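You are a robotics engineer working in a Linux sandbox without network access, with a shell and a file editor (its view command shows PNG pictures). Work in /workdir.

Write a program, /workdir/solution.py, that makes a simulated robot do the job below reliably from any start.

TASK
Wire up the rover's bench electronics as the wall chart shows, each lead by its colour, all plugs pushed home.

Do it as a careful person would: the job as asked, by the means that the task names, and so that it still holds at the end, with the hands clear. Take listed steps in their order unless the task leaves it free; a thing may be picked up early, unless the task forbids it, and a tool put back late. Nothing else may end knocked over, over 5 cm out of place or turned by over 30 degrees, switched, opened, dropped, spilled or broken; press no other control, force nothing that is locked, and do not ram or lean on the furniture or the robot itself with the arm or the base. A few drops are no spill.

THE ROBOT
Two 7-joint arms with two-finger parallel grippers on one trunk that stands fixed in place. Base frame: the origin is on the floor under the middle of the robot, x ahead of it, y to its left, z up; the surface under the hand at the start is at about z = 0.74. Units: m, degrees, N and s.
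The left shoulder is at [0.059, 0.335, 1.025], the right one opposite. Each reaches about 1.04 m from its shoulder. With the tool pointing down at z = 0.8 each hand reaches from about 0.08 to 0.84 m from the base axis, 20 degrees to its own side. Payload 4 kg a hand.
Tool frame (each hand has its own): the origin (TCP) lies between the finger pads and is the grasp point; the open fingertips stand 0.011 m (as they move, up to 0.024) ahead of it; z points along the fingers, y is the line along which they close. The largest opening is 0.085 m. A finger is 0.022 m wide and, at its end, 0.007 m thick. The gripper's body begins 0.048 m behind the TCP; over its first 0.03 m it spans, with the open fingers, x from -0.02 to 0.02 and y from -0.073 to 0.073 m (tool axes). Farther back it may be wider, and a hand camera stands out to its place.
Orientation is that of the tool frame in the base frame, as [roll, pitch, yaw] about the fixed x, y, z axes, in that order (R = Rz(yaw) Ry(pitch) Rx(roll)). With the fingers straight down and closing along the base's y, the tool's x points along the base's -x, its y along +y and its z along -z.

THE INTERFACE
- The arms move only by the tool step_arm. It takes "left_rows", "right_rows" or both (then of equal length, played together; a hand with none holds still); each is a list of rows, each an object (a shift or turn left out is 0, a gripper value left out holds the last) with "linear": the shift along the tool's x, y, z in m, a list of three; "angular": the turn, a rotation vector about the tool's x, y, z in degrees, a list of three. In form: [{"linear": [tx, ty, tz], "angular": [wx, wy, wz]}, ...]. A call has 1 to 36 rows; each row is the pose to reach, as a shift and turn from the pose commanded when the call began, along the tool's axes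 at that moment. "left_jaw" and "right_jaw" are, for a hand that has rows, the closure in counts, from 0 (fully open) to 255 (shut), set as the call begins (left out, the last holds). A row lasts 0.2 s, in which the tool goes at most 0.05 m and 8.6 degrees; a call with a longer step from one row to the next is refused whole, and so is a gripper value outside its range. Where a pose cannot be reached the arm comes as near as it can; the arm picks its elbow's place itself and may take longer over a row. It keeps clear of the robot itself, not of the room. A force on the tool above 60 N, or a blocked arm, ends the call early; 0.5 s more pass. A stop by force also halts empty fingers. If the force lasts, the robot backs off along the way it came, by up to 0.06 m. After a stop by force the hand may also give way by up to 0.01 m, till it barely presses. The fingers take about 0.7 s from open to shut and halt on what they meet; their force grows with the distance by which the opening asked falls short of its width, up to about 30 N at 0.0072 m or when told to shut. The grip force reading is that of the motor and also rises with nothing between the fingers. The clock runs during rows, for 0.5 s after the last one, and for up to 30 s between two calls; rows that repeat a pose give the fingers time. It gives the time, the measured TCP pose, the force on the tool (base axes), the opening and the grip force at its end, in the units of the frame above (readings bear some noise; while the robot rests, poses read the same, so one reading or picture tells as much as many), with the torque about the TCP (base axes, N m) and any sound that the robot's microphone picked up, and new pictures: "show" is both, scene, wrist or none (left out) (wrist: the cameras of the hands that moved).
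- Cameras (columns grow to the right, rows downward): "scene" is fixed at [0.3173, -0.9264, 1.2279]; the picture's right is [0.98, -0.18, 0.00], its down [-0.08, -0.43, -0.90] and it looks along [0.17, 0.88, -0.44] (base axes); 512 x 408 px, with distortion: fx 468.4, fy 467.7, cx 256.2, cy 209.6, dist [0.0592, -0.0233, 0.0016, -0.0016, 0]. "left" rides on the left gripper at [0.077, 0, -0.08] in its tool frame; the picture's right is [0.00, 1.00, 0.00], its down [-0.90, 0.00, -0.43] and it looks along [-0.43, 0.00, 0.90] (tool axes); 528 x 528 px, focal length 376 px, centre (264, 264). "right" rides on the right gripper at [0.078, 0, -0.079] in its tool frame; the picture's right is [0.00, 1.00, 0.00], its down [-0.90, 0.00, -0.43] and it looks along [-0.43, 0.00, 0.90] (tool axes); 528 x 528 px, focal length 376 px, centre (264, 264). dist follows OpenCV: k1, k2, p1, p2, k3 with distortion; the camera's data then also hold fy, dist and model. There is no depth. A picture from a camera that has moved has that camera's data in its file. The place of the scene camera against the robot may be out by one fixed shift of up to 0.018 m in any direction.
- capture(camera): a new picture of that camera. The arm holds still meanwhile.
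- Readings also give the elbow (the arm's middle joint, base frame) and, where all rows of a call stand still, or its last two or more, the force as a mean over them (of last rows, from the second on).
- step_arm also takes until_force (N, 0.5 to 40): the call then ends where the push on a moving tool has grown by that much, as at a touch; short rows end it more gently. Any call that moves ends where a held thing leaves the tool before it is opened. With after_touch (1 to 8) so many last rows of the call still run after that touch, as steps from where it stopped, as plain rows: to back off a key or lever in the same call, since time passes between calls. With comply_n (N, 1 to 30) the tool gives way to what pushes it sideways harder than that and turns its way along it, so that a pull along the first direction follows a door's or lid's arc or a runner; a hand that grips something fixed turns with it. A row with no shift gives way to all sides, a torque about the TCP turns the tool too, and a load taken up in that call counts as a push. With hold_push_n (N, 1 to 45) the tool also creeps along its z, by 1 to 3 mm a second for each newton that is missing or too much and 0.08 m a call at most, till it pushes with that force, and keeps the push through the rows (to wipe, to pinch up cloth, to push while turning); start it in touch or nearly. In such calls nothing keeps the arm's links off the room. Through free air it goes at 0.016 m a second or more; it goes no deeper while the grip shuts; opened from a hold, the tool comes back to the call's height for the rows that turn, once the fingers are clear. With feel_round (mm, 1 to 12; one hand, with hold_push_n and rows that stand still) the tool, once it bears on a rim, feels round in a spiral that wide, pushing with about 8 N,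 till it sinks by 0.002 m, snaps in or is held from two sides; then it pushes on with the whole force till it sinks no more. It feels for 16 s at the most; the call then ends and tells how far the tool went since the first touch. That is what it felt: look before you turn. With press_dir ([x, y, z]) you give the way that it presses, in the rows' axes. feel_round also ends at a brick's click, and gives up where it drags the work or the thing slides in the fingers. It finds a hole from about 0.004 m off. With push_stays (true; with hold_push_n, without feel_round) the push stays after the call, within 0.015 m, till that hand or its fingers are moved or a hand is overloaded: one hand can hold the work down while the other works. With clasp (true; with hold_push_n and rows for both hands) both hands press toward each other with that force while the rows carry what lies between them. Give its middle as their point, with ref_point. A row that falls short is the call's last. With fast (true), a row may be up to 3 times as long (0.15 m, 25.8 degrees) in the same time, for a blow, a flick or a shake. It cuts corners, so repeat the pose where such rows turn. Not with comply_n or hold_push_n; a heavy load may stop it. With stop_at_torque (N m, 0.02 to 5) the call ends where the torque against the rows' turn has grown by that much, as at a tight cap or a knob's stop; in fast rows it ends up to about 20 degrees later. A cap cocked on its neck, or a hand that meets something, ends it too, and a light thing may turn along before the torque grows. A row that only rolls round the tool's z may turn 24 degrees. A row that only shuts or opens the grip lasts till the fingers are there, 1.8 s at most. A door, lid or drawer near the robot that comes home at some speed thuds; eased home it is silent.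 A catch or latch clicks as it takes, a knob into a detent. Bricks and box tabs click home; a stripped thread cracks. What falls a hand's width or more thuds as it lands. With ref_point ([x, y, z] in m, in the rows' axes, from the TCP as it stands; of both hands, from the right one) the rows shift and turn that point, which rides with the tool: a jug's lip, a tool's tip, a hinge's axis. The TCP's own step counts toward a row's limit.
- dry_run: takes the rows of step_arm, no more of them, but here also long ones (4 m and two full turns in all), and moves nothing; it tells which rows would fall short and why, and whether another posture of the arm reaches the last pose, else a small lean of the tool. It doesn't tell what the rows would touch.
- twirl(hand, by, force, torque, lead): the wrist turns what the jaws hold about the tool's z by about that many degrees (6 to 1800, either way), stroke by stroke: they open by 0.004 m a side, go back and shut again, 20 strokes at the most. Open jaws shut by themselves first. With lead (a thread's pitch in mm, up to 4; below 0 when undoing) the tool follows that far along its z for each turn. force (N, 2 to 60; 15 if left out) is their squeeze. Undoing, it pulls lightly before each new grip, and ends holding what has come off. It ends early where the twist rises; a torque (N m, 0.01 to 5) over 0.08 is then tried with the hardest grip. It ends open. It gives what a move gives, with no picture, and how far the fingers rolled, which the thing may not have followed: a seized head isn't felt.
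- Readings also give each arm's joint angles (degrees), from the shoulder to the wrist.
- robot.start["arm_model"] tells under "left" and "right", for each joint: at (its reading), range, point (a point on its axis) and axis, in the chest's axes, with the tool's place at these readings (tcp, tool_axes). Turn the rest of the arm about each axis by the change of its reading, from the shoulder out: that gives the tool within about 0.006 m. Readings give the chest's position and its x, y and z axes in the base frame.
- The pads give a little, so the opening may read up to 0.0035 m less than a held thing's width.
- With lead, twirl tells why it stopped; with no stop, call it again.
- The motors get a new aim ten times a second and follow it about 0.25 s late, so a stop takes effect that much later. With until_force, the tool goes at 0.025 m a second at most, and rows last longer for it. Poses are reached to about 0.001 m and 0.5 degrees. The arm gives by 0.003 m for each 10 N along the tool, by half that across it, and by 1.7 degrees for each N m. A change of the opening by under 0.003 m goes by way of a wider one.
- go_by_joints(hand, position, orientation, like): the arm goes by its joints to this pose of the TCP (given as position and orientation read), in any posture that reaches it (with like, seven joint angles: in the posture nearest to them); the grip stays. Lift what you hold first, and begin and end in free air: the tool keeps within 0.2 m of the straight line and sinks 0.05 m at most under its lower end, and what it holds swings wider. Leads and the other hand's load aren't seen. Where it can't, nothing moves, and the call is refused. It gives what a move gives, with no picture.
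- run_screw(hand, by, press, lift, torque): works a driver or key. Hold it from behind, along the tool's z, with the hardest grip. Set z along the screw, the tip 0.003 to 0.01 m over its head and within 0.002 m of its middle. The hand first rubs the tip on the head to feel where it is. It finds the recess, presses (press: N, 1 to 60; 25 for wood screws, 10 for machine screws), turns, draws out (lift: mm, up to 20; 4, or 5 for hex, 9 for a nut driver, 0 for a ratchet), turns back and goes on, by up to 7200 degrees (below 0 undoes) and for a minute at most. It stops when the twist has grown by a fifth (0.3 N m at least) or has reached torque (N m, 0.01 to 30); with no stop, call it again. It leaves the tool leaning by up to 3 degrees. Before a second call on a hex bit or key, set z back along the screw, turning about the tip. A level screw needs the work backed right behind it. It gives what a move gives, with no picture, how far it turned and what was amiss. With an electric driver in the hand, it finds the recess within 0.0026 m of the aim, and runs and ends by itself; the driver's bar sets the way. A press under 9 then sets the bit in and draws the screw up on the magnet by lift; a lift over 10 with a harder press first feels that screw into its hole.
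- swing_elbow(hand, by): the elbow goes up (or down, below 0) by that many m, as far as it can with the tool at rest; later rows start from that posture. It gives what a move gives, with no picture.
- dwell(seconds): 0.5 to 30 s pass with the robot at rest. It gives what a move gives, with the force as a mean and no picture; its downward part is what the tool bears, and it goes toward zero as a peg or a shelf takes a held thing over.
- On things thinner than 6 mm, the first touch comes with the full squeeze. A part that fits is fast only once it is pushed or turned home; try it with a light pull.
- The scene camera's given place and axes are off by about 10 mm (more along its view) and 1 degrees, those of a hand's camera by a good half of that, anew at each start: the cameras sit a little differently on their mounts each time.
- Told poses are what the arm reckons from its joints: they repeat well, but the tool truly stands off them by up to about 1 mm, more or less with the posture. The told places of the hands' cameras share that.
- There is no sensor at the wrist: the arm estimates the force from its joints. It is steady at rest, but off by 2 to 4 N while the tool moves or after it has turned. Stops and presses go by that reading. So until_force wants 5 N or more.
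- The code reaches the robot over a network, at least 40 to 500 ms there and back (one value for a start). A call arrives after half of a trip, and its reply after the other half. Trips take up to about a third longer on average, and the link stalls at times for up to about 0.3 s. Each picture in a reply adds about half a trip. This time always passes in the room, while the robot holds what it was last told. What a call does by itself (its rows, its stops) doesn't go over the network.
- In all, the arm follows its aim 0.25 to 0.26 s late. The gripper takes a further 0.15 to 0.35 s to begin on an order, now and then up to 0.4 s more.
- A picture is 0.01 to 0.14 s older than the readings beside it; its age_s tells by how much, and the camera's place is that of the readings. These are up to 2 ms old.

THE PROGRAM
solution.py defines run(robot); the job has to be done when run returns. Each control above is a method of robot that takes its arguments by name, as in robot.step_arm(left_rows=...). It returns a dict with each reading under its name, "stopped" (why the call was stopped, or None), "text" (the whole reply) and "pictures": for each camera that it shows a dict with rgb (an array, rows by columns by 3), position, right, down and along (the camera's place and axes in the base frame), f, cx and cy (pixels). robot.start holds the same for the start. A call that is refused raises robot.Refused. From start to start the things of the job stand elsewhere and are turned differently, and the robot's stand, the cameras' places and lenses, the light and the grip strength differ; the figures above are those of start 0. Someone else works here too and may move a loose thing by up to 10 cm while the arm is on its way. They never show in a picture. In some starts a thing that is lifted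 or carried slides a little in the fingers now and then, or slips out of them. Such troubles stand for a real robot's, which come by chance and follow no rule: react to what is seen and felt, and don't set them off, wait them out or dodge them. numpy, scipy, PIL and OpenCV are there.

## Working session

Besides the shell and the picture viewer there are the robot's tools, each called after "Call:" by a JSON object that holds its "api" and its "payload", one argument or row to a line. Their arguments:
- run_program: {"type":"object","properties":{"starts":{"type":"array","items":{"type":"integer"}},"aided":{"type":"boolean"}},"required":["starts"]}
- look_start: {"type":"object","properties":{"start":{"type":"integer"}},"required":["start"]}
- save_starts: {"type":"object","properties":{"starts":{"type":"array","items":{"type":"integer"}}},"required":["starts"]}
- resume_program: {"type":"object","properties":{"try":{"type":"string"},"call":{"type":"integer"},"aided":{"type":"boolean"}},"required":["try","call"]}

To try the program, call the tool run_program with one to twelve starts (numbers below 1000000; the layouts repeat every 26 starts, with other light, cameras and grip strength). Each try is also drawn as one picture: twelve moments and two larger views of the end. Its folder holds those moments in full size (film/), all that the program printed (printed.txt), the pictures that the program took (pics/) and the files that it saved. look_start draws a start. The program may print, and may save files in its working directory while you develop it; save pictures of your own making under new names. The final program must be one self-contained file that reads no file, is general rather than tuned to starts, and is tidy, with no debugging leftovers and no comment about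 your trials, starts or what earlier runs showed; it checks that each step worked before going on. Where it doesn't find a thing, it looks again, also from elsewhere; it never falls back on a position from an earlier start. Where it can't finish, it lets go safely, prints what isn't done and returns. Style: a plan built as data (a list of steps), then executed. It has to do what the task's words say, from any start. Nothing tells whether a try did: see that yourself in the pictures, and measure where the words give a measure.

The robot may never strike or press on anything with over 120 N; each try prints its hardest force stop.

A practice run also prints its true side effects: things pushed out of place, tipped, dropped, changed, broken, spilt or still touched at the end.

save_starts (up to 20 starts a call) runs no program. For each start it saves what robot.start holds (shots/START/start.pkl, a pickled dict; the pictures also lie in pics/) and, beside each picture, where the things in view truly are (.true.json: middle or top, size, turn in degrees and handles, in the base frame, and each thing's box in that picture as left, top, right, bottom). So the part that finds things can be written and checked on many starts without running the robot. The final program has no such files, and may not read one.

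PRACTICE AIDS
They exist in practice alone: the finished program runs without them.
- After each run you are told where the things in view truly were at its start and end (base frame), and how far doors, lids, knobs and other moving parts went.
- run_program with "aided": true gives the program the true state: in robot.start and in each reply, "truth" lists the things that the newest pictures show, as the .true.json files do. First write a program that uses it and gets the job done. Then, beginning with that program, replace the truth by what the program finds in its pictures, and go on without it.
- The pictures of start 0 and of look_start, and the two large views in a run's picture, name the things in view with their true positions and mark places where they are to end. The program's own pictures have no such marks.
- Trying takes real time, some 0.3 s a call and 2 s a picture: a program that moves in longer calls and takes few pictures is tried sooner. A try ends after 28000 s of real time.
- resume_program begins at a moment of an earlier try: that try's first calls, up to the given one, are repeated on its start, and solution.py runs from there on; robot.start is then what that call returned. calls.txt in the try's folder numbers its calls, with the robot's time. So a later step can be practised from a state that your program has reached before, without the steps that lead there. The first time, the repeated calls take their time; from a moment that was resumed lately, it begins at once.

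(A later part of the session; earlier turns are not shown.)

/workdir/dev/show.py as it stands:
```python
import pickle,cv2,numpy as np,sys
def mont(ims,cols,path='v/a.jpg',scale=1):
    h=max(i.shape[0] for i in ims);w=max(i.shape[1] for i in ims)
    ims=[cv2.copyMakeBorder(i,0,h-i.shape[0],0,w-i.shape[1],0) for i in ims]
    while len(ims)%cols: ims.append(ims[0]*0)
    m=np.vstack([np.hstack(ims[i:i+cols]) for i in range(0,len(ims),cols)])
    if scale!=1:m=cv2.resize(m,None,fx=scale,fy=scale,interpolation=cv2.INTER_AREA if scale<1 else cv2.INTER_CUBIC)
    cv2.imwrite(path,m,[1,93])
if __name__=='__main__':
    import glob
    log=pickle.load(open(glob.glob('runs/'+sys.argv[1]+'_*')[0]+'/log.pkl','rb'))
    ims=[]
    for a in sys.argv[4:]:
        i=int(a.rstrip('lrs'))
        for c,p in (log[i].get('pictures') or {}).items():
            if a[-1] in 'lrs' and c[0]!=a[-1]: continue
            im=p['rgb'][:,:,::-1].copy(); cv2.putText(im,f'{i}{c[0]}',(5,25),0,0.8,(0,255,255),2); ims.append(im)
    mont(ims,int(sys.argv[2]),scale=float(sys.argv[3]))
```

View /workdir/v/a.jpg

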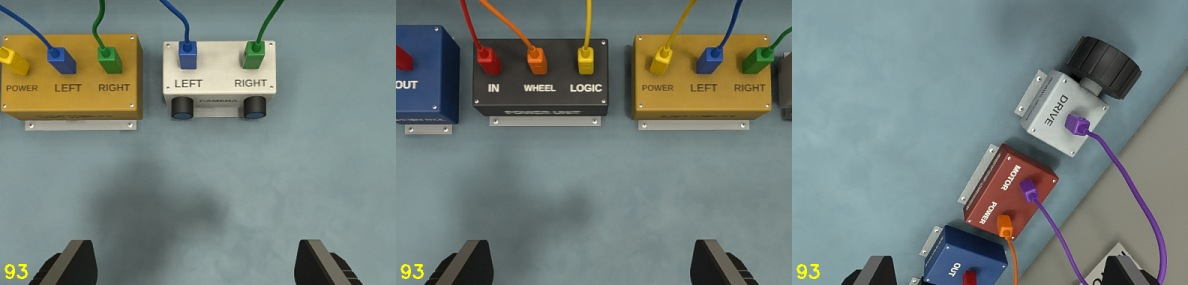

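Call:
{"api": "run_program", "payload": {
  "starts": [99,101,102,103,260,164,149,152,131,113,110,115],
  "aided": false
}}

```text
start 99: the program ran to its end; ended at 610 s after 268 calls; force stops 0; side effects: none; picture: runs/026_start99/film.png
truly, at the start (base frame, m): purple patch lead middle [0.339, 0.307, 0.738]; purple plug middle [0.452, 0.318, 0.748], turned 75.0 degrees; purple plug middle [0.432, 0.242, 0.748], turned 77.0 degrees; orange patch lead middle [0.444, 0.176, 0.743]; orange plug middle [0.547, 0.225, 0.748], turned 96.0 degrees; orange plug middle [0.554, 0.145, 0.748], turned 94.0 degrees; red patch lead middle [0.462, 0.071, 0.743]; red plug middle [0.574, 0.092, 0.748], turned 80.0 degrees; red plug middle [0.56, 0.013, 0.748], turned 80.0 degrees; yellow patch lead middle [0.469, -0.071, 0.743]; yellow plug middle [0.581, -0.05, 0.748], turned 80.0 degrees; yellow plug middle [0.567, -0.129, 0.748], turned 80.0 degrees; blue patch lead middle [0.386, -0.246, 0.743]; blue plug middle [0.502, -0.244, 0.747], turned 71.0 degrees; blue plug middle [0.476, -0.319, 0.747], turned 71.0 degrees; green patch lead middle [0.422, -0.49, 0.743]
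truly, at the end (base frame, m): purple patch lead middle [0.714, 0.264, 0.889]; purple plug middle [0.683, 0.223, 0.792], turned 20.0 degrees; purple plug middle [0.683, 0.315, 0.796], turned -70.0 degrees; orange patch lead middle [0.694, 0.049, 0.882]; orange plug middle [0.683, -0.075, 0.792], turned 1.0 degrees; orange plug middle [0.683, 0.167, 0.792], turned -70.0 degrees; red patch lead middle [0.707, 0.024, 0.898]; red plug middle [0.683, -0.023, 0.792], turned 0.0 degrees; red plug middle [0.683, 0.07, 0.801], turned -89.0 degrees; yellow patch lead middle [0.688, -0.171, 0.897]; yellow plug middle [0.683, -0.208, 0.792], turned -110.0 degrees; yellow plug middle [0.684, -0.127, 0.791], turned -180.0 degrees; blue patch lead middle [0.686, -0.312, 0.899]; blue plug middle [0.684, -0.396, 0.799], turned -90.0 degrees; blue plug middle [0.683, -0.26, 0.79], turned -90.0 degrees; green patch lead middle [0.686, -0.371, 0.898]
find the sockets: 11 sockets found
All plugs are home.

start 101: the program ran to its end; ended at 606 s after 265 calls; force stops 0; side effects: none; picture: runs/026_start101/film.png
truly, at the start (base frame, m): purple patch lead middle [0.385, 0.423, 0.743]; purple plug middle [0.495, 0.455, 0.748], turned 86.0 degrees; purple plug middle [0.488, 0.375, 0.748], turned 86.0 degrees; orange patch lead middle [0.408, 0.29, 0.743]; orange plug middle [0.521, 0.304, 0.748], turned 77.0 degrees; orange plug middle [0.503, 0.226, 0.748], turned 77.0 degrees; red patch lead middle [0.374, 0.124, 0.743]; red plug middle [0.487, 0.141, 0.748], turned 78.0 degrees; red plug middle [0.47, 0.063, 0.748], turned 78.0 degrees; yellow patch lead middle [0.395, -0.041, 0.743]; yellow plug middle [0.491, 0.02, 0.748], turned 102.0 degrees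; yellow plug middle [0.508, -0.058, 0.748], turned 102.0 degrees; blue patch lead middle [0.398, -0.213, 0.743]; blue plug middle [0.506, -0.172, 0.747], turned 91.0 degrees; blue plug middle [0.507, -0.252, 0.747], turned 91.0 degrees; green patch lead middle [0.308, -0.302, 0.741]
truly, at the end (base frame, m): purple patch lead middle [0.645, 0.369, 0.899]; purple plug middle [0.633, 0.324, 0.792], turned -110.0 degrees; purple plug middle [0.634, 0.415, 0.795], turned -160.0 degrees; orange patch lead middle [0.642, 0.15, 0.882]; orange plug middle [0.633, 0.025, 0.792], turned 0.0 degrees; orange plug middle [0.633, 0.267, 0.791], turned -70.0 degrees; red patch lead middle [0.656, 0.12, 0.9]; red plug middle [0.633, 0.077, 0.792], turned -91.0 degrees; red plug middle [0.633, 0.17, 0.801], turned -140.0 degrees; yellow patch lead middle [0.642, -0.072, 0.897]; yellow plug middle [0.634, -0.108, 0.791], turned -1.0 degrees; yellow plug middle [0.633, -0.027, 0.792], turned -89.0 degrees; blue patch lead middle [0.631, -0.236, 0.901]; blue plug middle [0.634, -0.296, 0.799], turned -90.0 degrees; blue plug middle [0.634, -0.16, 0.79], turned -90.0 degrees; green patch lead middle [0.63, -0.298, 0.899]
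All plugs are home.

start 102: the program ran to its end; ended at 659 s after 266 calls; force stops 0; side effects: none; picture: runs/026_start102/film.png
truly, at the start (base frame, m): purple patch lead middle [0.387, 0.212, 0.743]; purple plug middle [0.473, 0.287, 0.748], turned 110.0 degrees; purple plug middle [0.501, 0.212, 0.748], turned 110.0 degrees; orange patch lead middle [0.466, 0.051, 0.743]; orange plug middle [0.548, 0.131, 0.748], turned 114.0 degrees; orange plug middle [0.58, 0.057, 0.748], turned 114.0 degrees; red patch lead middle [0.401, -0.059, 0.743]; red plug middle [0.509, -0.021, 0.748], turned 89.0 degrees; red plug middle [0.507, -0.101, 0.748], turned 89.0 degrees; yellow patch lead middle [0.441, -0.184, 0.744]; yellow plug middle [0.549, -0.149, 0.748], turned 89.0 degrees; yellow plug middle [0.547, -0.228, 0.748], turned 87.0 degrees; blue patch lead middle [0.462, -0.242, 0.743]; blue plug middle [0.566, -0.192, 0.747], turned 95.0 degrees; blue plug middle [0.573, -0.272, 0.747], turned 95.0 degrees; green patch lead middle [0.345, -0.518, 0.739]
truly, at the end (base frame, m): purple patch lead middle [0.719, 0.218, 0.888]; purple plug middle [0.684, 0.173, 0.791], turned 20.0 degrees; purple plug middle [0.684, 0.265, 0.795], turned -70.0 degrees; orange patch lead middle [0.694, 0.0, 0.882]; orange plug middle [0.683, -0.125, 0.791], turned -1.0 degrees; orange plug middle [0.683, 0.117, 0.792], turned -91.0 degrees; red patch lead middle [0.71, -0.029, 0.898]; red plug middle [0.683, -0.073, 0.792], turned 0.0 degrees; red plug middle [0.683, 0.02, 0.8], turned -90.0 degrees; yellow patch lead middle [0.71, -0.212, 0.89]; yellow plug middle [0.683, -0.258, 0.792], turned -110.0 degrees; yellow plug middle [0.683,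 -0.177, 0.792], turned 160.0 degrees; blue patch lead middle [0.691, -0.392, 0.899]; blue plug middle [0.684, -0.446, 0.799], turned -90.0 degrees; blue plug middle [0.684, -0.31, 0.79], turned -91.0 degrees; green patch lead middle [0.689, -0.455, 0.897]
All plugs are home.

start 103: the program ran to its end; ended at 802 s after 352 calls; force stops 0; side effects: none; picture: runs/026_start103/film.png
truly, at the start (base frame, m): purple patch lead middle [0.371, 0.469, 0.743]; purple plug middle [0.485, 0.48, 0.748], turned 75.0 degrees; purple plug middle [0.465, 0.403, 0.748], turned 75.0 degrees; orange patch lead middle [0.304, 0.186, 0.741]; orange plug middle [0.415, 0.214, 0.748], turned 83.0 degrees; orange plug middle [0.405, 0.134, 0.748], turned 83.0 degrees; red patch lead middle [0.399, 0.074, 0.744]; red plug middle [0.5, 0.132, 0.748], turned 98.0 degrees; red plug middle [0.51, 0.053, 0.748], turned 98.0 degrees; yellow patch lead middle [0.353, 0.06, 0.743]; yellow plug middle [0.461, 0.097, 0.748], turned 89.0 degrees; yellow plug middle [0.459, 0.017, 0.748], turned 89.0 degrees; blue patch lead middle [0.407, -0.24, 0.743]; blue plug middle [0.476, -0.146, 0.747], turned 123.0 degrees; blue plug middle [0.52, -0.213, 0.747], turned 123.0 degrees; green patch lead middle [0.334, -0.392, 0.743]
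truly, at the end (base frame, m): purple patch lead middle [0.661, 0.356, 0.892]; purple plug middle [0.633, 0.323, 0.792], turned -130.0 degrees; purple plug middle [0.634, 0.415, 0.795], turned -50.0 degrees; orange patch lead middle [0.671, 0.141, 0.861]; orange plug middle [0.633, 0.025, 0.792], turned -69.0 degrees; orange plug middle [0.633, 0.267, 0.792], turned -180.0 degrees; red patch lead middle [0.617, 0.141, 0.796]; red plug middle [0.633, 0.077, 0.791], turned -90.0 degrees; red plug middle [0.633, 0.17, 0.8], turned -68.0 degrees; yellow patch lead middle [0.64, -0.068, 0.898]; yellow plug middle [0.633, -0.108, 0.792], turned -89.0 degrees; yellow plug middle [0.633, -0.027, 0.791], turned 179.0 degrees; blue patch lead middle [0.633, -0.239, 0.9]; blue plug middle [0.634, -0.296, 0.799], turned -90.0 degrees; blue plug middle [0.633, -0.16, 0.79], turned -90.0 degrees; green patch lead middle [0.631, -0.299, 0.899]
plug in the other red end: something is in the way beside the red plug
plug in the other red end: something is in the way beside the red plug
plug in the other red end: the left arm finds no way
plug in the other red end: something is in the way beside the red plug
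All plugs are home.

start 260: the program ran to its end; ended at 731 s after 295 calls; force stops 0; side effects: none; picture: runs/026_start260/film.png
truly, at the start (base frame, m): purple patch lead middle [0.32, 0.251, 0.742]; purple plug middle [0.414, 0.316, 0.748], turned 104.0 degrees; purple plug middle [0.434, 0.238, 0.748], turned 104.0 degrees; orange patch lead middle [0.341, 0.085, 0.743]; orange plug middle [0.423, 0.164, 0.748], turned 114.0 degrees; orange plug middle [0.455, 0.091, 0.748], turned 114.0 degrees; red patch lead middle [0.367, -0.079, 0.744]; red plug middle [0.441, 0.007, 0.748], turned 120.0 degrees; red plug middle [0.481, -0.062, 0.748], turned 118.0 degrees; yellow patch lead middle [0.414, -0.153, 0.743]; yellow plug middle [0.518, -0.107, 0.748], turned 94.0 degrees; yellow plug middle [0.523, -0.187, 0.748], turned 93.0 degrees; blue patch lead middle [0.38, -0.36, 0.744]; blue plug middle [0.452, -0.269, 0.747], turned 121.0 degrees; blue plug middle [0.493, -0.337, 0.747], turned 121.0 degrees; green patch lead middle [0.381, -0.435, 0.744]
truly, at the end (base frame, m): purple patch lead middle [0.666, 0.268, 0.889]; purple plug middle [0.633, 0.223, 0.791], turned 20.0 degrees; purple plug middle [0.633, 0.315, 0.796], turned -70.0 degrees; orange patch lead middle [0.646, 0.047, 0.882]; orange plug middle [0.634, -0.075, 0.791], turned -22.0 degrees; orange plug middle [0.633, 0.167, 0.792], turned -90.0 degrees; red patch lead middle [0.662, 0.02, 0.896]; red plug middle [0.634, -0.023, 0.791], turned 0.0 degrees; red plug middle [0.633, 0.07, 0.8], turned -89.0 degrees; yellow patch lead middle [0.642, -0.171, 0.897]; yellow plug middle [0.634, -0.208, 0.791], turned -91.0 degrees; yellow plug middle [0.634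, -0.127, 0.791], turned -180.0 degrees; blue patch lead middle [0.64, -0.343, 0.899]; blue plug middle [0.634, -0.396, 0.799], turned -90.0 degrees; blue plug middle [0.634, -0.26, 0.79], turned -90.0 degrees; green patch lead middle [0.622, -0.397, 0.898]
All plugs are home.

start 164: the program ran to its end; ended at 709 s after 305 calls; force stops 0; side effects: none; picture: runs/026_start164/film.png
truly, at the start (base frame, m): purple patch lead middle [0.495, 0.351, 0.743]; purple plug middle [0.609, 0.359, 0.748], turned 74.0 degrees; purple plug middle [0.586, 0.282, 0.748], turned 74.0 degrees; orange patch lead middle [0.432, 0.054, 0.744]; orange plug middle [0.519, 0.113, 0.748], turned 97.0 degrees; orange plug middle [0.554, 0.037, 0.748], turned 98.0 degrees; red patch lead middle [0.491, 0.036, 0.743]; red plug middle [0.604, 0.033, 0.748], turned 65.0 degrees; red plug middle [0.575, -0.043, 0.748], turned 71.0 degrees; yellow patch lead middle [0.493, -0.208, 0.743]; yellow plug middle [0.57, -0.123, 0.748], turned 117.0 degrees; yellow plug middle [0.607, -0.195, 0.748], turned 117.0 degrees; blue patch lead middle [0.464, -0.354, 0.743]; blue plug middle [0.555, -0.282, 0.747], turned 108.0 degrees; blue plug middle [0.579, -0.359, 0.748], turned 108.0 degrees; green patch lead middle [0.481, -0.411, 0.744]
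truly, at the end (base frame, m): purple patch lead middle [0.751, 0.266, 0.898]; purple plug middle [0.734, 0.223, 0.791], turned -19.0 degrees; purple plug middle [0.733, 0.315, 0.795], turned -70.0 degrees; orange patch lead middle [0.741, 0.042, 0.881]; orange plug middle [0.733, -0.075, 0.792], turned -90.0 degrees; orange plug middle [0.734, 0.167, 0.791], turned -69.0 degrees; red patch lead middle [0.751, 0.02, 0.9]; red plug middle [0.734, -0.023, 0.791], turned -92.0 degrees; red plug middle [0.733, 0.07, 0.801], turned -179.0 degrees; yellow patch lead middle [0.736, -0.174, 0.898]; yellow plug middle [0.734, -0.208, 0.791], turned -20.0 degrees; yellow plug middle [0.734, -0.126, 0.791], turned -131.0 degrees; blue patch lead middle [0.735, -0.338, 0.9]; blue plug middle [0.733, -0.396, 0.799], turned -90.0 degrees; blue plug middle [0.733, -0.26, 0.79], turned -90.0 degrees; green patch lead middle [0.752, -0.37, 0.894]
find the sockets: 11 sockets found
All plugs are home.

start 149: the program ran to its end; ended at 644 s after 271 calls; force stops 0; side effects: none; picture: runs/026_start149/film.png
truly, at the start (base frame, m): purple patch lead middle [0.447, 0.301, 0.743]; purple plug middle [0.555, 0.338, 0.748], turned 88.0 degrees; purple plug middle [0.552, 0.258, 0.748], turned 88.0 degrees; orange patch lead middle [0.422, 0.074, 0.742]; orange plug middle [0.5, 0.158, 0.748], turned 116.0 degrees; orange plug middle [0.536, 0.086, 0.748], turned 116.0 degrees; red patch lead middle [0.474, -0.082, 0.744]; red plug middle [0.546, 0.008, 0.748], turned 121.0 degrees; red plug middle [0.586, -0.061, 0.748], turned 120.0 degrees; yellow patch lead middle [0.503, -0.142, 0.744]; yellow plug middle [0.616, -0.124, 0.748], turned 78.0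 degrees; yellow plug middle [0.599, -0.202, 0.748], turned 78.0 degrees; blue patch lead middle [0.421, -0.203, 0.744]; blue plug middle [0.534, -0.161, 0.748], turned 94.0 degrees; blue plug middle [0.526, -0.238, 0.747], turned 93.0 degrees; green patch lead middle [0.463, -0.435, 0.743]
truly, at the end (base frame, m): purple patch lead middle [0.751, 0.264, 0.898]; purple plug middle [0.733, 0.224, 0.792], turned -40.0 degrees; purple plug middle [0.733, 0.315, 0.796], turned -70.0 degrees; orange patch lead middle [0.741, 0.043, 0.882]; orange plug middle [0.733, -0.075, 0.792], turned -88.0 degrees; orange plug middle [0.733, 0.167, 0.792], turned -69.0 degrees; red patch lead middle [0.755, 0.027, 0.899]; red plug middle [0.733, -0.023, 0.792], turned -91.0 degrees; red plug middle [0.734, 0.07, 0.8], turned 178.0 degrees; yellow patch lead middle [0.77, -0.16, 0.885]; yellow plug middle [0.734, -0.207, 0.791], turned -111.0 degrees; yellow plug middle [0.733, -0.127, 0.792], turned 179.0 degrees; blue patch lead middle [0.749, -0.318, 0.899]; blue plug middle [0.734, -0.395, 0.799], turned -90.0 degrees; blue plug middle [0.734, -0.26, 0.79], turned -91.0 degrees; green patch lead middle [0.729, -0.395, 0.9]
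All plugs are home.

start 152: the program ran to its end; ended at 693 s after 286 calls; force stops 0; side effects: none; picture: runs/026_start152/film.png
truly, at the start (base frame, m): purple patch lead middle [0.516, 0.271, 0.743]; purple plug middle [0.612, 0.332, 0.748], turned 103.0 degrees; purple plug middle [0.629, 0.254, 0.748], turned 103.0 degrees; orange patch lead middle [0.401, 0.151, 0.741]; orange plug middle [0.499, 0.209, 0.748], turned 101.0 degrees; orange plug middle [0.514, 0.131, 0.748], turned 101.0 degrees; red patch lead middle [0.491, 0.062, 0.743]; red plug middle [0.588, 0.122, 0.748], turned 101.0 degrees; red plug middle [0.604, 0.043, 0.748], turned 101.0 degrees; yellow patch lead middle [0.472, -0.099, 0.744]; yellow plug middle [0.548, -0.013, 0.748], turned 118.0 degrees; yellow plug middle [0.585, -0.084, 0.748], turned 117.0 degrees; blue patch lead middle [0.477, -0.169, 0.744]; blue plug middle [0.593, -0.163, 0.748], turned 74.0 degrees; blue plug middle [0.569, -0.239, 0.747], turned 72.0 degrees; green patch lead middle [0.46, -0.382, 0.743]
truly, at the end (base frame, m): purple patch lead middle [0.752, 0.369, 0.896]; purple plug middle [0.733, 0.323, 0.791], turned 20.0 degrees; purple plug middle [0.734, 0.415, 0.795], turned -70.0 degrees; orange patch lead middle [0.738, 0.142, 0.882]; orange plug middle [0.733, 0.025, 0.792], turned -91.0 degrees; orange plug middle [0.733, 0.267, 0.791], turned -70.0 degrees; red patch lead middle [0.757, 0.124, 0.898]; red plug middle [0.733, 0.077, 0.792], turned 0.0 degrees; red plug middle [0.734, 0.17, 0.8], turned -70.0 degrees; yellow patch lead middle [0.755, -0.054, 0.893]; yellow plug middle [0.734, -0.108, 0.791], turned -91.0 degrees; yellow plug middle [0.733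, -0.027, 0.792], turned -159.0 degrees; blue patch lead middle [0.724, -0.217, 0.9]; blue plug middle [0.734, -0.296, 0.799], turned -90.0 degrees; blue plug middle [0.733, -0.16, 0.79], turned -90.0 degrees; green patch lead middle [0.723, -0.297, 0.898]
All plugs are home.

start 131: the program ran to its end; ended at 695 s after 267 calls; force stops 0; side effects: none; picture: runs/026_start131/film.png
truly, at the start (base frame, m): purple patch lead middle [0.339, 0.334, 0.739]; purple plug middle [0.44, 0.386, 0.748], turned 97.0 degrees; purple plug middle [0.449, 0.306, 0.748], turned 97.0 degrees; orange patch lead middle [0.438, 0.195, 0.743]; orange plug middle [0.546, 0.231, 0.748], turned 88.0 degrees; orange plug middle [0.543, 0.151, 0.748], turned 88.0 degrees; red patch lead middle [0.44, -0.043, 0.744]; red plug middle [0.549, -0.009, 0.748], turned 86.0 degrees; red plug middle [0.545, -0.089, 0.748], turned 87.0 degrees; yellow patch lead middle [0.46, -0.086, 0.743]; yellow plug middle [0.569, -0.051, 0.748], turned 87.0 degrees; yellow plug middle [0.565, -0.131, 0.748], turned 88.0 degrees; blue patch lead middle [0.365, -0.167, 0.742]; blue plug middle [0.469, -0.118, 0.748], turned 95.0 degrees; blue plug middle [0.477, -0.197, 0.747], turned 95.0 degrees; green patch lead middle [0.352, -0.356, 0.741]
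truly, at the end (base frame, m): purple patch lead middle [0.723, 0.318, 0.884]; purple plug middle [0.683, 0.273, 0.791], turned 21.0 degrees; purple plug middle [0.683, 0.365, 0.795], turned -70.0 degrees; orange patch lead middle [0.692, 0.094, 0.882]; orange plug middle [0.683, -0.025, 0.792], turned -89.0 degrees; orange plug middle [0.683, 0.217, 0.791], turned -70.0 degrees; red patch lead middle [0.718, 0.081, 0.891]; red plug middle [0.684, 0.027, 0.791], turned -90.0 degrees; red plug middle [0.684, 0.12, 0.8], turned -180.0 degrees; yellow patch lead middle [0.688, -0.118, 0.898]; yellow plug middle [0.683, -0.158, 0.792], turned -1.0 degrees; yellow plug middle [0.683, -0.077, 0.791], turned -90.0 degrees; blue patch lead middle [0.733, -0.296, 0.872]; blue plug middle [0.684, -0.346, 0.799], turned -90.0 degrees; blue plug middle [0.684, -0.21, 0.79], turned -89.0 degrees; green patch lead middle [0.689, -0.349, 0.899]
All plugs are home.

start 113: the program ran to its end; ended at 704 s after 289 calls; force stops 0; side effects: none; picture: runs/026_start113/film.png
truly, at the start (base frame, m): purple patch lead middle [0.468, 0.464, 0.743]; purple plug middle [0.58, 0.447, 0.748], turned 61.0 degrees; purple plug middle [0.542, 0.377, 0.748], turned 61.0 degrees; orange patch lead middle [0.42, 0.319, 0.743]; orange plug middle [0.534, 0.313, 0.748], turned 67.0 degrees; orange plug middle [0.503, 0.24, 0.748], turned 67.0 degrees; red patch lead middle [0.431, 0.04, 0.743]; red plug middle [0.512, 0.12, 0.748], turned 114.0 degrees; red plug middle [0.545, 0.047, 0.748], turned 114.0 degrees; yellow patch lead middle [0.441, -0.097, 0.75]; yellow plug middle [0.517, -0.012, 0.748], turned 116.0 degrees; yellow plug middle [0.552, -0.085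, 0.748], turned 116.0 degrees; blue patch lead middle [0.37, -0.151, 0.742]; blue plug middle [0.481, -0.117, 0.747], turned 87.0 degrees; blue plug middle [0.476, -0.197, 0.747], turned 87.0 degrees; green patch lead middle [0.412, -0.275, 0.743]
truly, at the end (base frame, m): purple patch lead middle [0.696, 0.369, 0.899]; purple plug middle [0.683, 0.323, 0.791], turned -110.0 degrees; purple plug middle [0.684, 0.415, 0.795], turned -160.0 degrees; orange patch lead middle [0.688, 0.149, 0.882]; orange plug middle [0.683, 0.025, 0.792], turned -69.0 degrees; orange plug middle [0.683, 0.267, 0.792], turned -70.0 degrees; red patch lead middle [0.701, 0.121, 0.9]; red plug middle [0.683, 0.077, 0.792], turned 0.0 degrees; red plug middle [0.683, 0.17, 0.801], turned -90.0 degrees; yellow patch lead middle [0.67, -0.076, 0.895]; yellow plug middle [0.684, -0.107, 0.791], turned -41.0 degrees; yellow plug middle [0.683, -0.027, 0.792], turned -90.0 degrees; blue patch lead middle [0.691, -0.242, 0.899]; blue plug middle [0.685, -0.296, 0.799], turned -90.0 degrees; blue plug middle [0.684, -0.16, 0.79], turned -90.0 degrees; green patch lead middle [0.69, -0.268, 0.896]
All plugs are home.

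start 110: the program ran to its end; ended at 739 s after 287 calls; force stops 0; side effects: none; picture: runs/026_start110/film.png
truly, at the start (base frame, m): purple patch lead middle [0.427, 0.291, 0.743]; purple plug middle [0.54, 0.28, 0.748], turned 64.0 degrees; purple plug middle [0.505, 0.208, 0.748], turned 64.0 degrees; orange patch lead middle [0.398, 0.025, 0.743]; orange plug middle [0.509, 0.048, 0.748], turned 81.0 degrees; orange plug middle [0.497, -0.031, 0.748], turned 81.0 degrees; red patch lead middle [0.406, -0.11, 0.743]; red plug middle [0.519, -0.095, 0.748], turned 77.0 degrees; red plug middle [0.501, -0.173, 0.748], turned 77.0 degrees; yellow patch lead middle [0.475, -0.207, 0.744]; yellow plug middle [0.581, -0.175, 0.748], turned 89.0 degrees; yellow plug middle [0.579, -0.255, 0.748], turned 89.0 degrees; blue patch lead middle [0.465, -0.367, 0.743]; blue plug middle [0.565, -0.309, 0.747], turned 100.0 degrees; blue plug middle [0.579, -0.388, 0.747], turned 100.0 degrees; green patch lead middle [0.419, -0.522, 0.743]
truly, at the end (base frame, m): purple patch lead middle [0.689, 0.223, 0.9]; purple plug middle [0.683, 0.173, 0.792], turned -49.0 degrees; purple plug middle [0.683, 0.265, 0.795], turned -159.0 degrees; orange patch lead middle [0.688, -0.002, 0.882]; orange plug middle [0.684, -0.125, 0.791], turned -91.0 degrees; orange plug middle [0.684, 0.117, 0.791], turned -90.0 degrees; red patch lead middle [0.703, -0.02, 0.899]; red plug middle [0.683, -0.073, 0.792], turned -90.0 degrees; red plug middle [0.683, 0.02, 0.801], turned -179.0 degrees; yellow patch lead middle [0.701, -0.194, 0.883]; yellow plug middle [0.684, -0.258, 0.791], turned -110.0 degrees; yellow plug middle [0.683, -0.177, 0.792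], turned 159.0 degrees; blue patch lead middle [0.681, -0.387, 0.901]; blue plug middle [0.684, -0.446, 0.799], turned -90.0 degrees; blue plug middle [0.684, -0.31, 0.79], turned -90.0 degrees; green patch lead middle [0.682, -0.441, 0.9]
plug in the other blue end: stopped in row 15 (right hand): the held thing left the tool; the commanded pose is now the measured one
All plugs are home.

start 115: the program ran to its end; ended at 690 s after 282 calls; force stops 0; side effects: none; picture: runs/026_start115/film.png
truly, at the start (base frame, m): purple patch lead middle [0.412, 0.479, 0.743]; purple plug middle [0.525, 0.469, 0.748], turned 65.0 degrees; purple plug middle [0.491, 0.397, 0.748], turned 65.0 degrees; orange patch lead middle [0.347, 0.3, 0.743]; orange plug middle [0.459, 0.279, 0.748], turned 59.0 degrees; orange plug middle [0.418, 0.211, 0.748], turned 59.0 degrees; red patch lead middle [0.418, 0.011, 0.744]; red plug middle [0.526, 0.033, 0.748], turned 87.0 degrees; red plug middle [0.521, -0.046, 0.748], turned 87.0 degrees; yellow patch lead middle [0.419, -0.054, 0.743]; yellow plug middle [0.522, -0.004, 0.748], turned 96.0 degrees; yellow plug middle [0.53, -0.084, 0.748], turned 96.0 degrees; blue patch lead middle [0.36, -0.135, 0.744]; blue plug middle [0.445, -0.056, 0.748], turned 111.0 degrees; blue plug middle [0.477, -0.13, 0.747], turned 113.0 degrees; green patch lead middle [0.393, -0.278, 0.743]
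truly, at the end (base frame, m): purple patch lead middle [0.648, 0.369, 0.899]; purple plug middle [0.633, 0.323, 0.791], turned -110.0 degrees; purple plug middle [0.634, 0.415, 0.795], turned -160.0 degrees; orange patch lead middle [0.646, 0.136, 0.847]; orange plug middle [0.633, 0.025, 0.792], turned -49.0 degrees; orange plug middle [0.633, 0.267, 0.792], turned 179.0 degrees; red patch lead middle [0.676, 0.124, 0.888]; red plug middle [0.633, 0.077, 0.792], turned -90.0 degrees; red plug middle [0.634, 0.17, 0.8], turned -139.0 degrees; yellow patch lead middle [0.64, -0.071, 0.897]; yellow plug middle [0.633, -0.108, 0.792], turned -89.0 degrees; yellow plug middle [0.634, -0.027, 0.791], turned -180.0 degrees; blue patch lead middle [0.653, -0.244, 0.895]; blue plug middle [0.634, -0.296, 0.799], turned -89.0 degrees; blue plug middle [0.634, -0.16, 0.79], turned -89.0 degrees; green patch lead middle [0.624, -0.272, 0.897]
All plugs are home.
```

```bash
cd /workdir && cat dev/ends.py && ./py dev/ends.py 26
```

```text
from u import *
ims=[]
for d in sorted(glob.glob('runs/%03d_*'%int(sys.argv[1])),key=lambda d:int(d.split('start')[1])):
    im=cv2.imread(sorted(glob.glob(d+'/film/*'))[-1])[80:360,190:570].copy();cv2.putText(im,d.split('start')[1],(5,270),0,.8,(0,255,255),2);ims.append(im)
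mont(ims,4)
```

View /workdir/runs/026_start103/film.png

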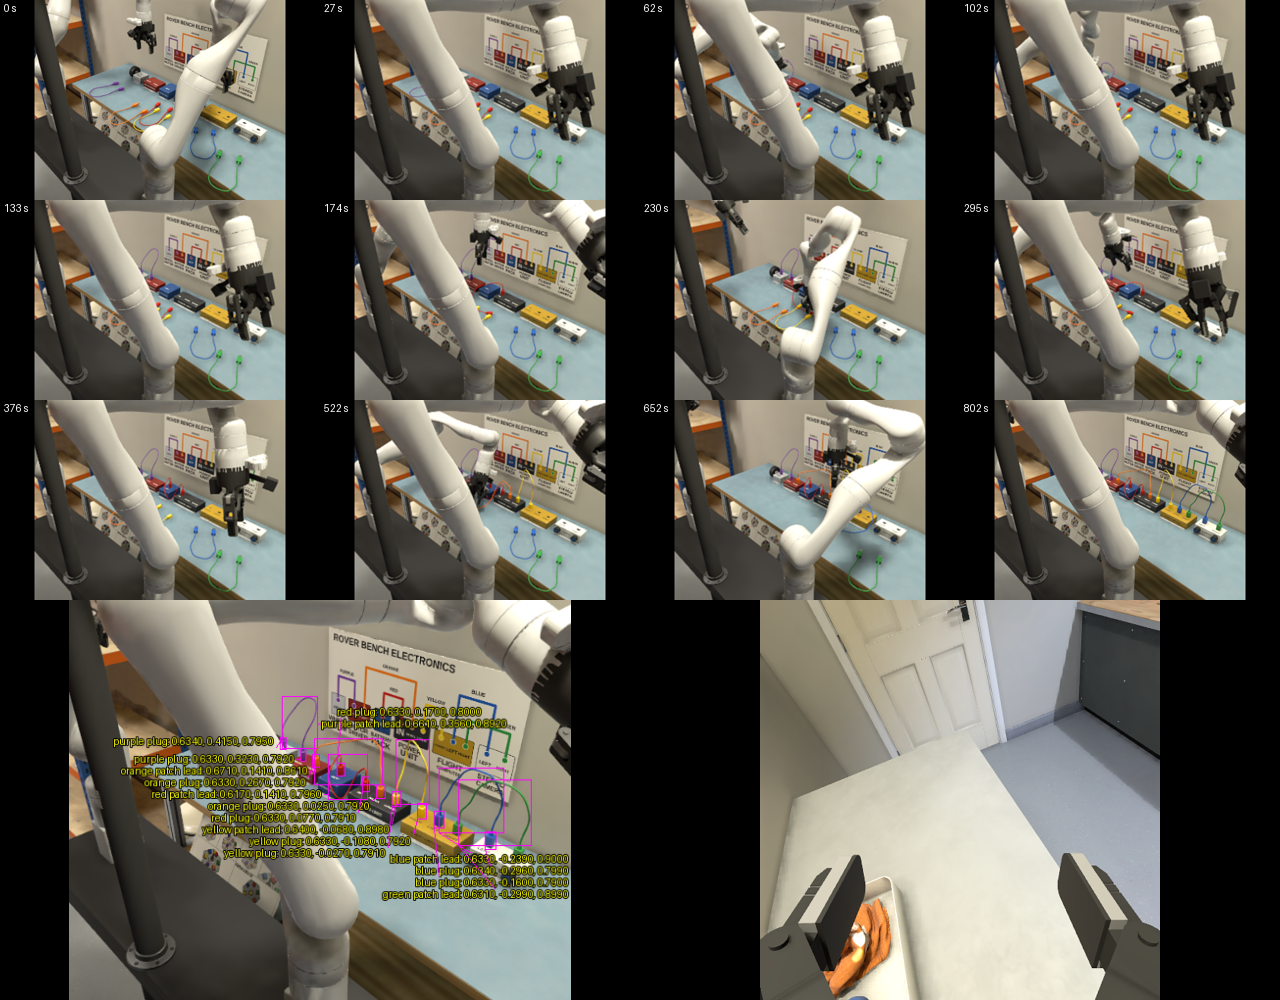

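View /workdir/v/a.jpg

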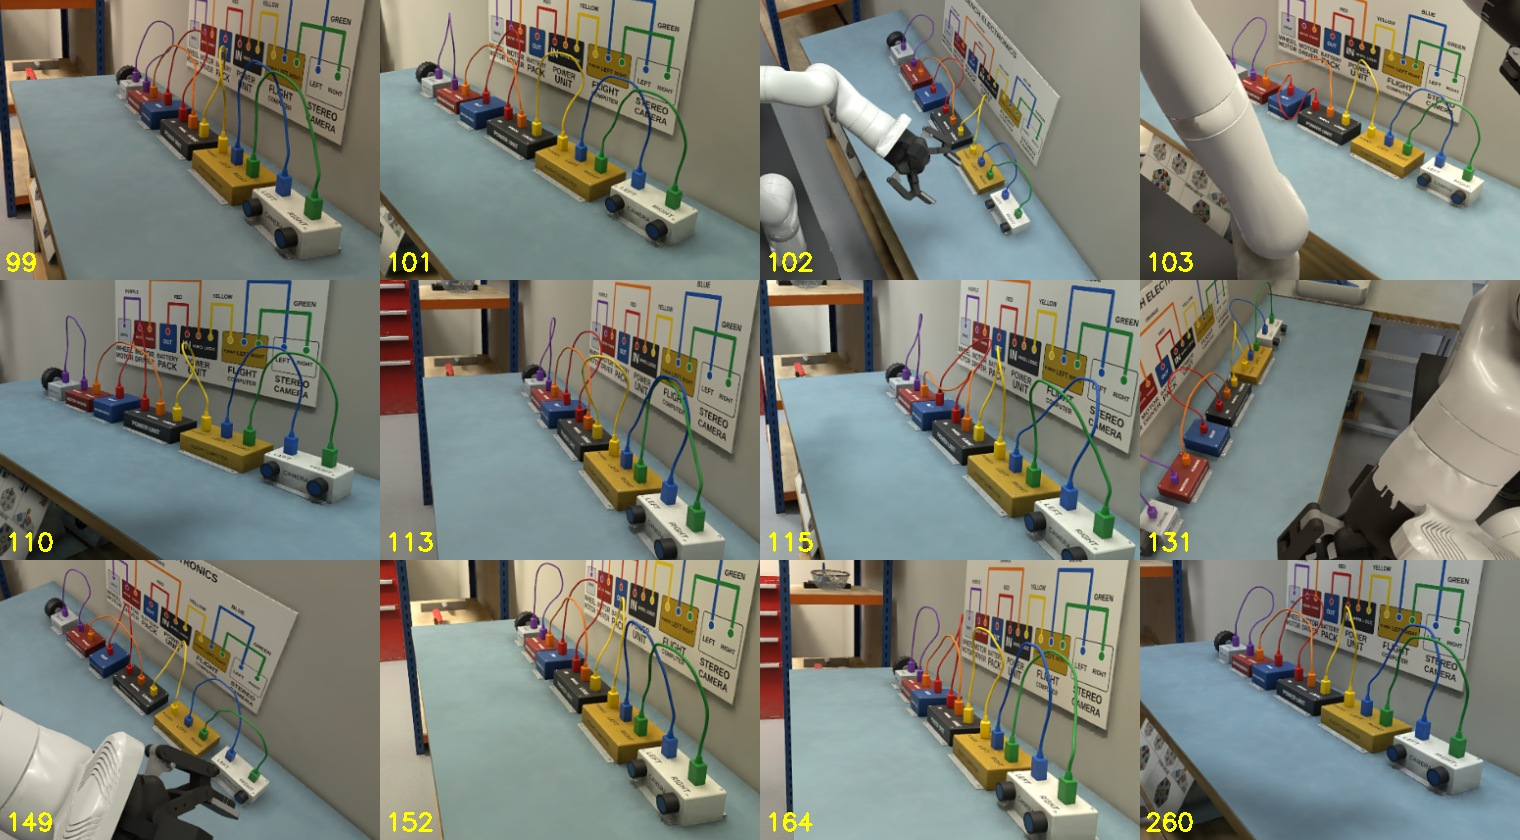

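```bash
cd /workdir && cmp solution.py v/solution_025.py && echo same && grep -nE "^\s*(import|from) " solution.py && grep -nE "open\(|imread|imwrite|pickle|truth|\.save\(|np\.load" solution.py; ls runs/026_start103/pics/*.png | wc -l; sed -n 55,135p runs/026_start103/calls.txt | cut -c1-150; ls runs/026_start103/pics/*.png | head -70 | xargs -n1 basename | tr '\n' ' '
```

```text
same
11:from collections import Counter
12:from contextlib import suppress
13:from dataclasses import dataclass, replace
14:from functools import cache, cached_property, partial
15:from itertools import combinations, islice, permutations, product
16:from operator import itemgetter
17:from statistics import median_low, mode
18:from typing import Callable
20:import cv2
21:import numpy as np
22:from scipy import ndimage
23:from scipy.linalg import block_diag
24:from scipy.optimize import least_squares
25:from scipy.spatial.transform import Rotation
134
55 139.2 s go_by_joints
56 141.4 s step_arm
57 142.7 s step_arm
58 143.0 s dry_run
59 145.4 s step_arm
60 146.5 s step_arm
61 153.3 s step_arm
62 153.3 s capture
63 155.5 s step_arm
64 156.3 s step_arm
65 160.3 s step_arm
66 161.5 s step_arm
67 164.4 s step_arm
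68 166.8 s go_by_joints
69 169.1 s go_by_joints
70 173.6 s go_by_joints
71 174.5 s step_arm
72 175.9 s step_arm
73 182.2 s go_by_joints
74 189.7 s step_arm
75 191.6 s step_arm
76 192.9 s step_arm
77 193.2 s dry_run
78 195.6 s step_arm
79 196.7 s step_arm
80 197.5 s step_arm
81 199.6 s step_arm
82 202.1 s go_by_joints
83 204.5 s go_by_joints
84 209.5 s go_by_joints
85 210.5 s step_arm
86 211.9 s step_arm
87 217.9 s go_by_joints
88 222.8 s step_arm
89 224.9 s step_arm
90 226.3 s step_arm
91 226.6 s dry_run
92 228.8 s step_arm
93 230.0 s step_arm
94 230.7 s step_arm
95 233.6 s step_arm
96 236.9 s go_by_joints
97 239.2 s go_by_joints
98 241.0 s go_by_joints
99 244.9 s go_by_joints
100 249.8 s go_by_joints
101 250.7 s step_arm
102 252.2 s step_arm
103 257.3 s go_by_joints
104 262.2 s step_arm
105 264.3 s step_arm
106 265.6 s step_arm
107 265.9 s dry_run
108 268.1 s step_arm
109 269.2 s step_arm
110 269.9 s step_arm
111 272.1 s step_arm
112 274.9 s go_by_joints
113 277.2 s go_by_joints
114 279.0 s go_by_joints
115 283.0 s go_by_joints
116 287.2 s go_by_joints
117 291.3 s go_by_joints
118 295.4 s go_by_joints
119 298.3 s step_arm
120 300.1 s step_arm
121 301.4 s step_arm
122 309.2 s step_arm
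123 311.9 s step_arm
124 312.0 s capture
125 314.0 s step_arm
126 314.8 s step_arm
127 318.7 s step_arm
128 320.0 s step_arm
129 323.0 s step_arm
130 324.5 s step_arm
131 326.0 s step_arm
132 327.4 s step_arm
133 331.1 s step_arm
134 332.4 s step_arm
135 333.8 s step_arm
000_left.png 000_right.png 000_scene.png 001_left.png 001_right.png 002_left.png 002_right.png 003_left.png 003_right.png 005_left.png 005_right.png 006_left.png 006_right.png 007_left.png 007_right.png 008_left.png 008_right.png 010_left.png 010_right.png 011_left.png 011_right.png 013_left.png 013_right.png 014_left.png 014_right.png 017_left.png 020_left.png 021_left.png 024_left.png 025_left.png 033_left.png 034_left.png 042_left.png 043_left.png 049_left.png 051_left.png 057_left.png 058_left.png 068_left.png 069_left.png 074_right.png 076_right.png 082_right.png 083_right.png 093_left.png 094_left.png 098_right.png 099_right.png 109_left.png 110_left.png 114_right.png 115_right.png 138_left.png 139_left.png 143_right.png 144_right.png 165_left.png 166_left.png 172_left.png 173_left.png 176_left.png 177_left.png 182_left.png 183_left.png 190_left.png 191_left.png 195_right.png 196_right.png 200_left.png 201_left.png 
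```

```bash
cd /workdir && cat > dev/q103.py <<'E'
from u import *
ims=[]
for n in ['069_left','074_right','076_right','083_right','099_right','115_right','139_left','144_right']:
    im=cv2.imread('runs/026_start103/pics/%s.png'%n);cv2.putText(im,n,(5,520),0,.8,(0,255,255),2);ims.append(im)
mont(ims,4,scale=.75)
E
./py dev/q103.py
```

```text
(no output)
```

View /workdir/v/a.jpg

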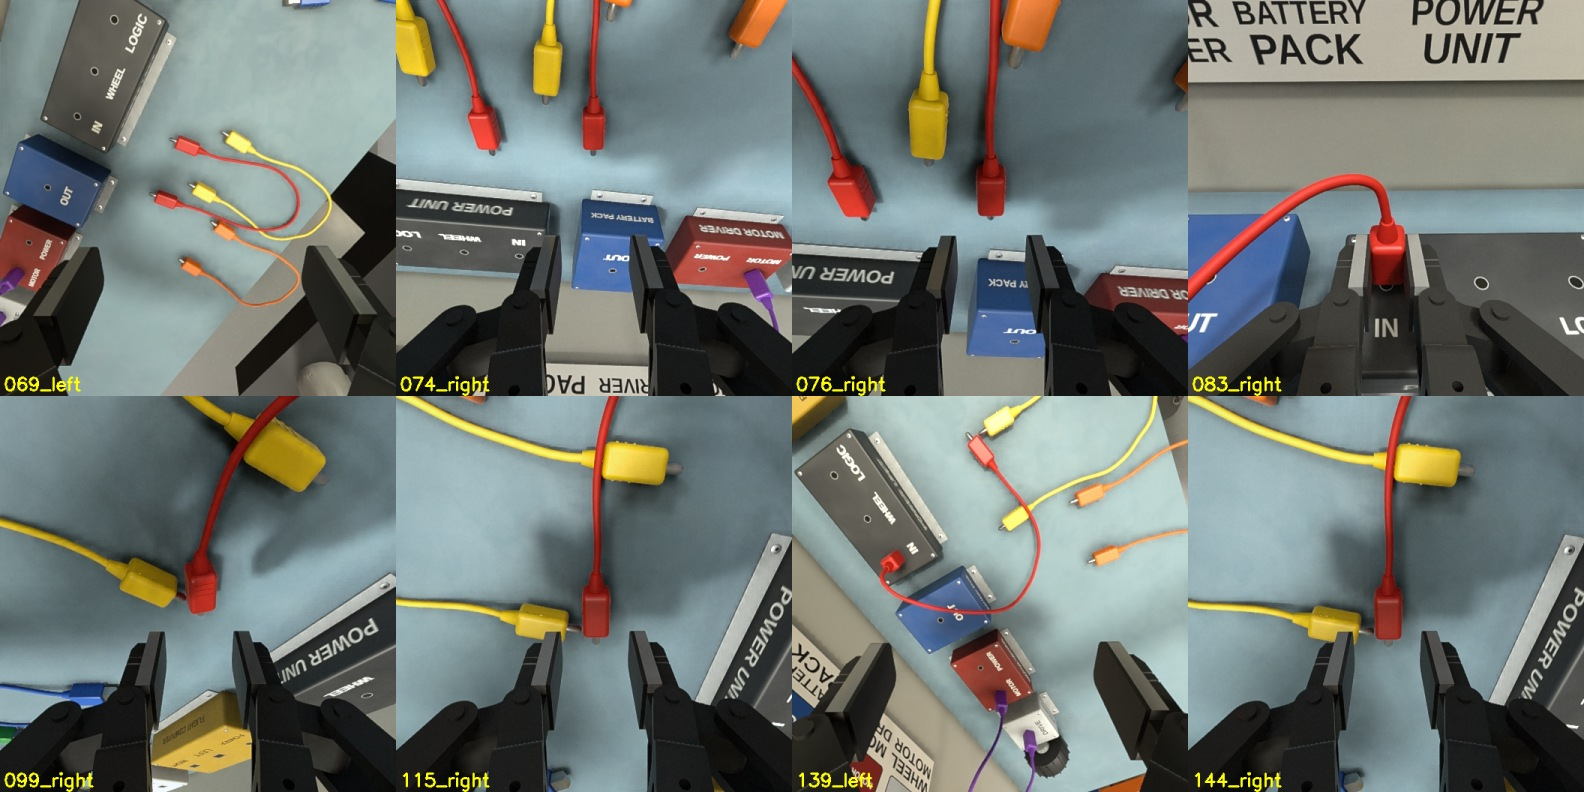

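```bash
cd /workdir && grep -c "All plugs are home" runs/02[56]_*/printed.txt | awk -F: '{s+=$2} END{print s" of "NR}'; grep -v "All plugs are home" runs/02[56]_*/printed.txt | cut -c1-190
```

```text
24 of 24
runs/025_start107/printed.txt:plug in the other blue end: stopped in row 14 (right hand): the held thing left the tool; the commanded pose is now the measured one
runs/025_start109/printed.txt:plug in the other blue end: stopped in row 13 (right hand): the held thing left the tool; the commanded pose is now the measured one
runs/025_start62/printed.txt:plug in one yellow end: something is in the way beside the yellow plug
runs/026_start103/printed.txt:plug in the other red end: something is in the way beside the red plug
runs/026_start103/printed.txt:plug in the other red end: something is in the way beside the red plug
runs/026_start103/printed.txt:plug in the other red end: the left arm finds no way
runs/026_start103/printed.txt:plug in the other red end: something is in the way beside the red plug
runs/026_start110/printed.txt:plug in the other blue end: stopped in row 15 (right hand): the held thing left the tool; the commanded pose is now the measured one
runs/026_start164/printed.txt:find the sockets: 11 sockets found
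runs/026_start99/printed.txt:find the sockets: 11 sockets found
```

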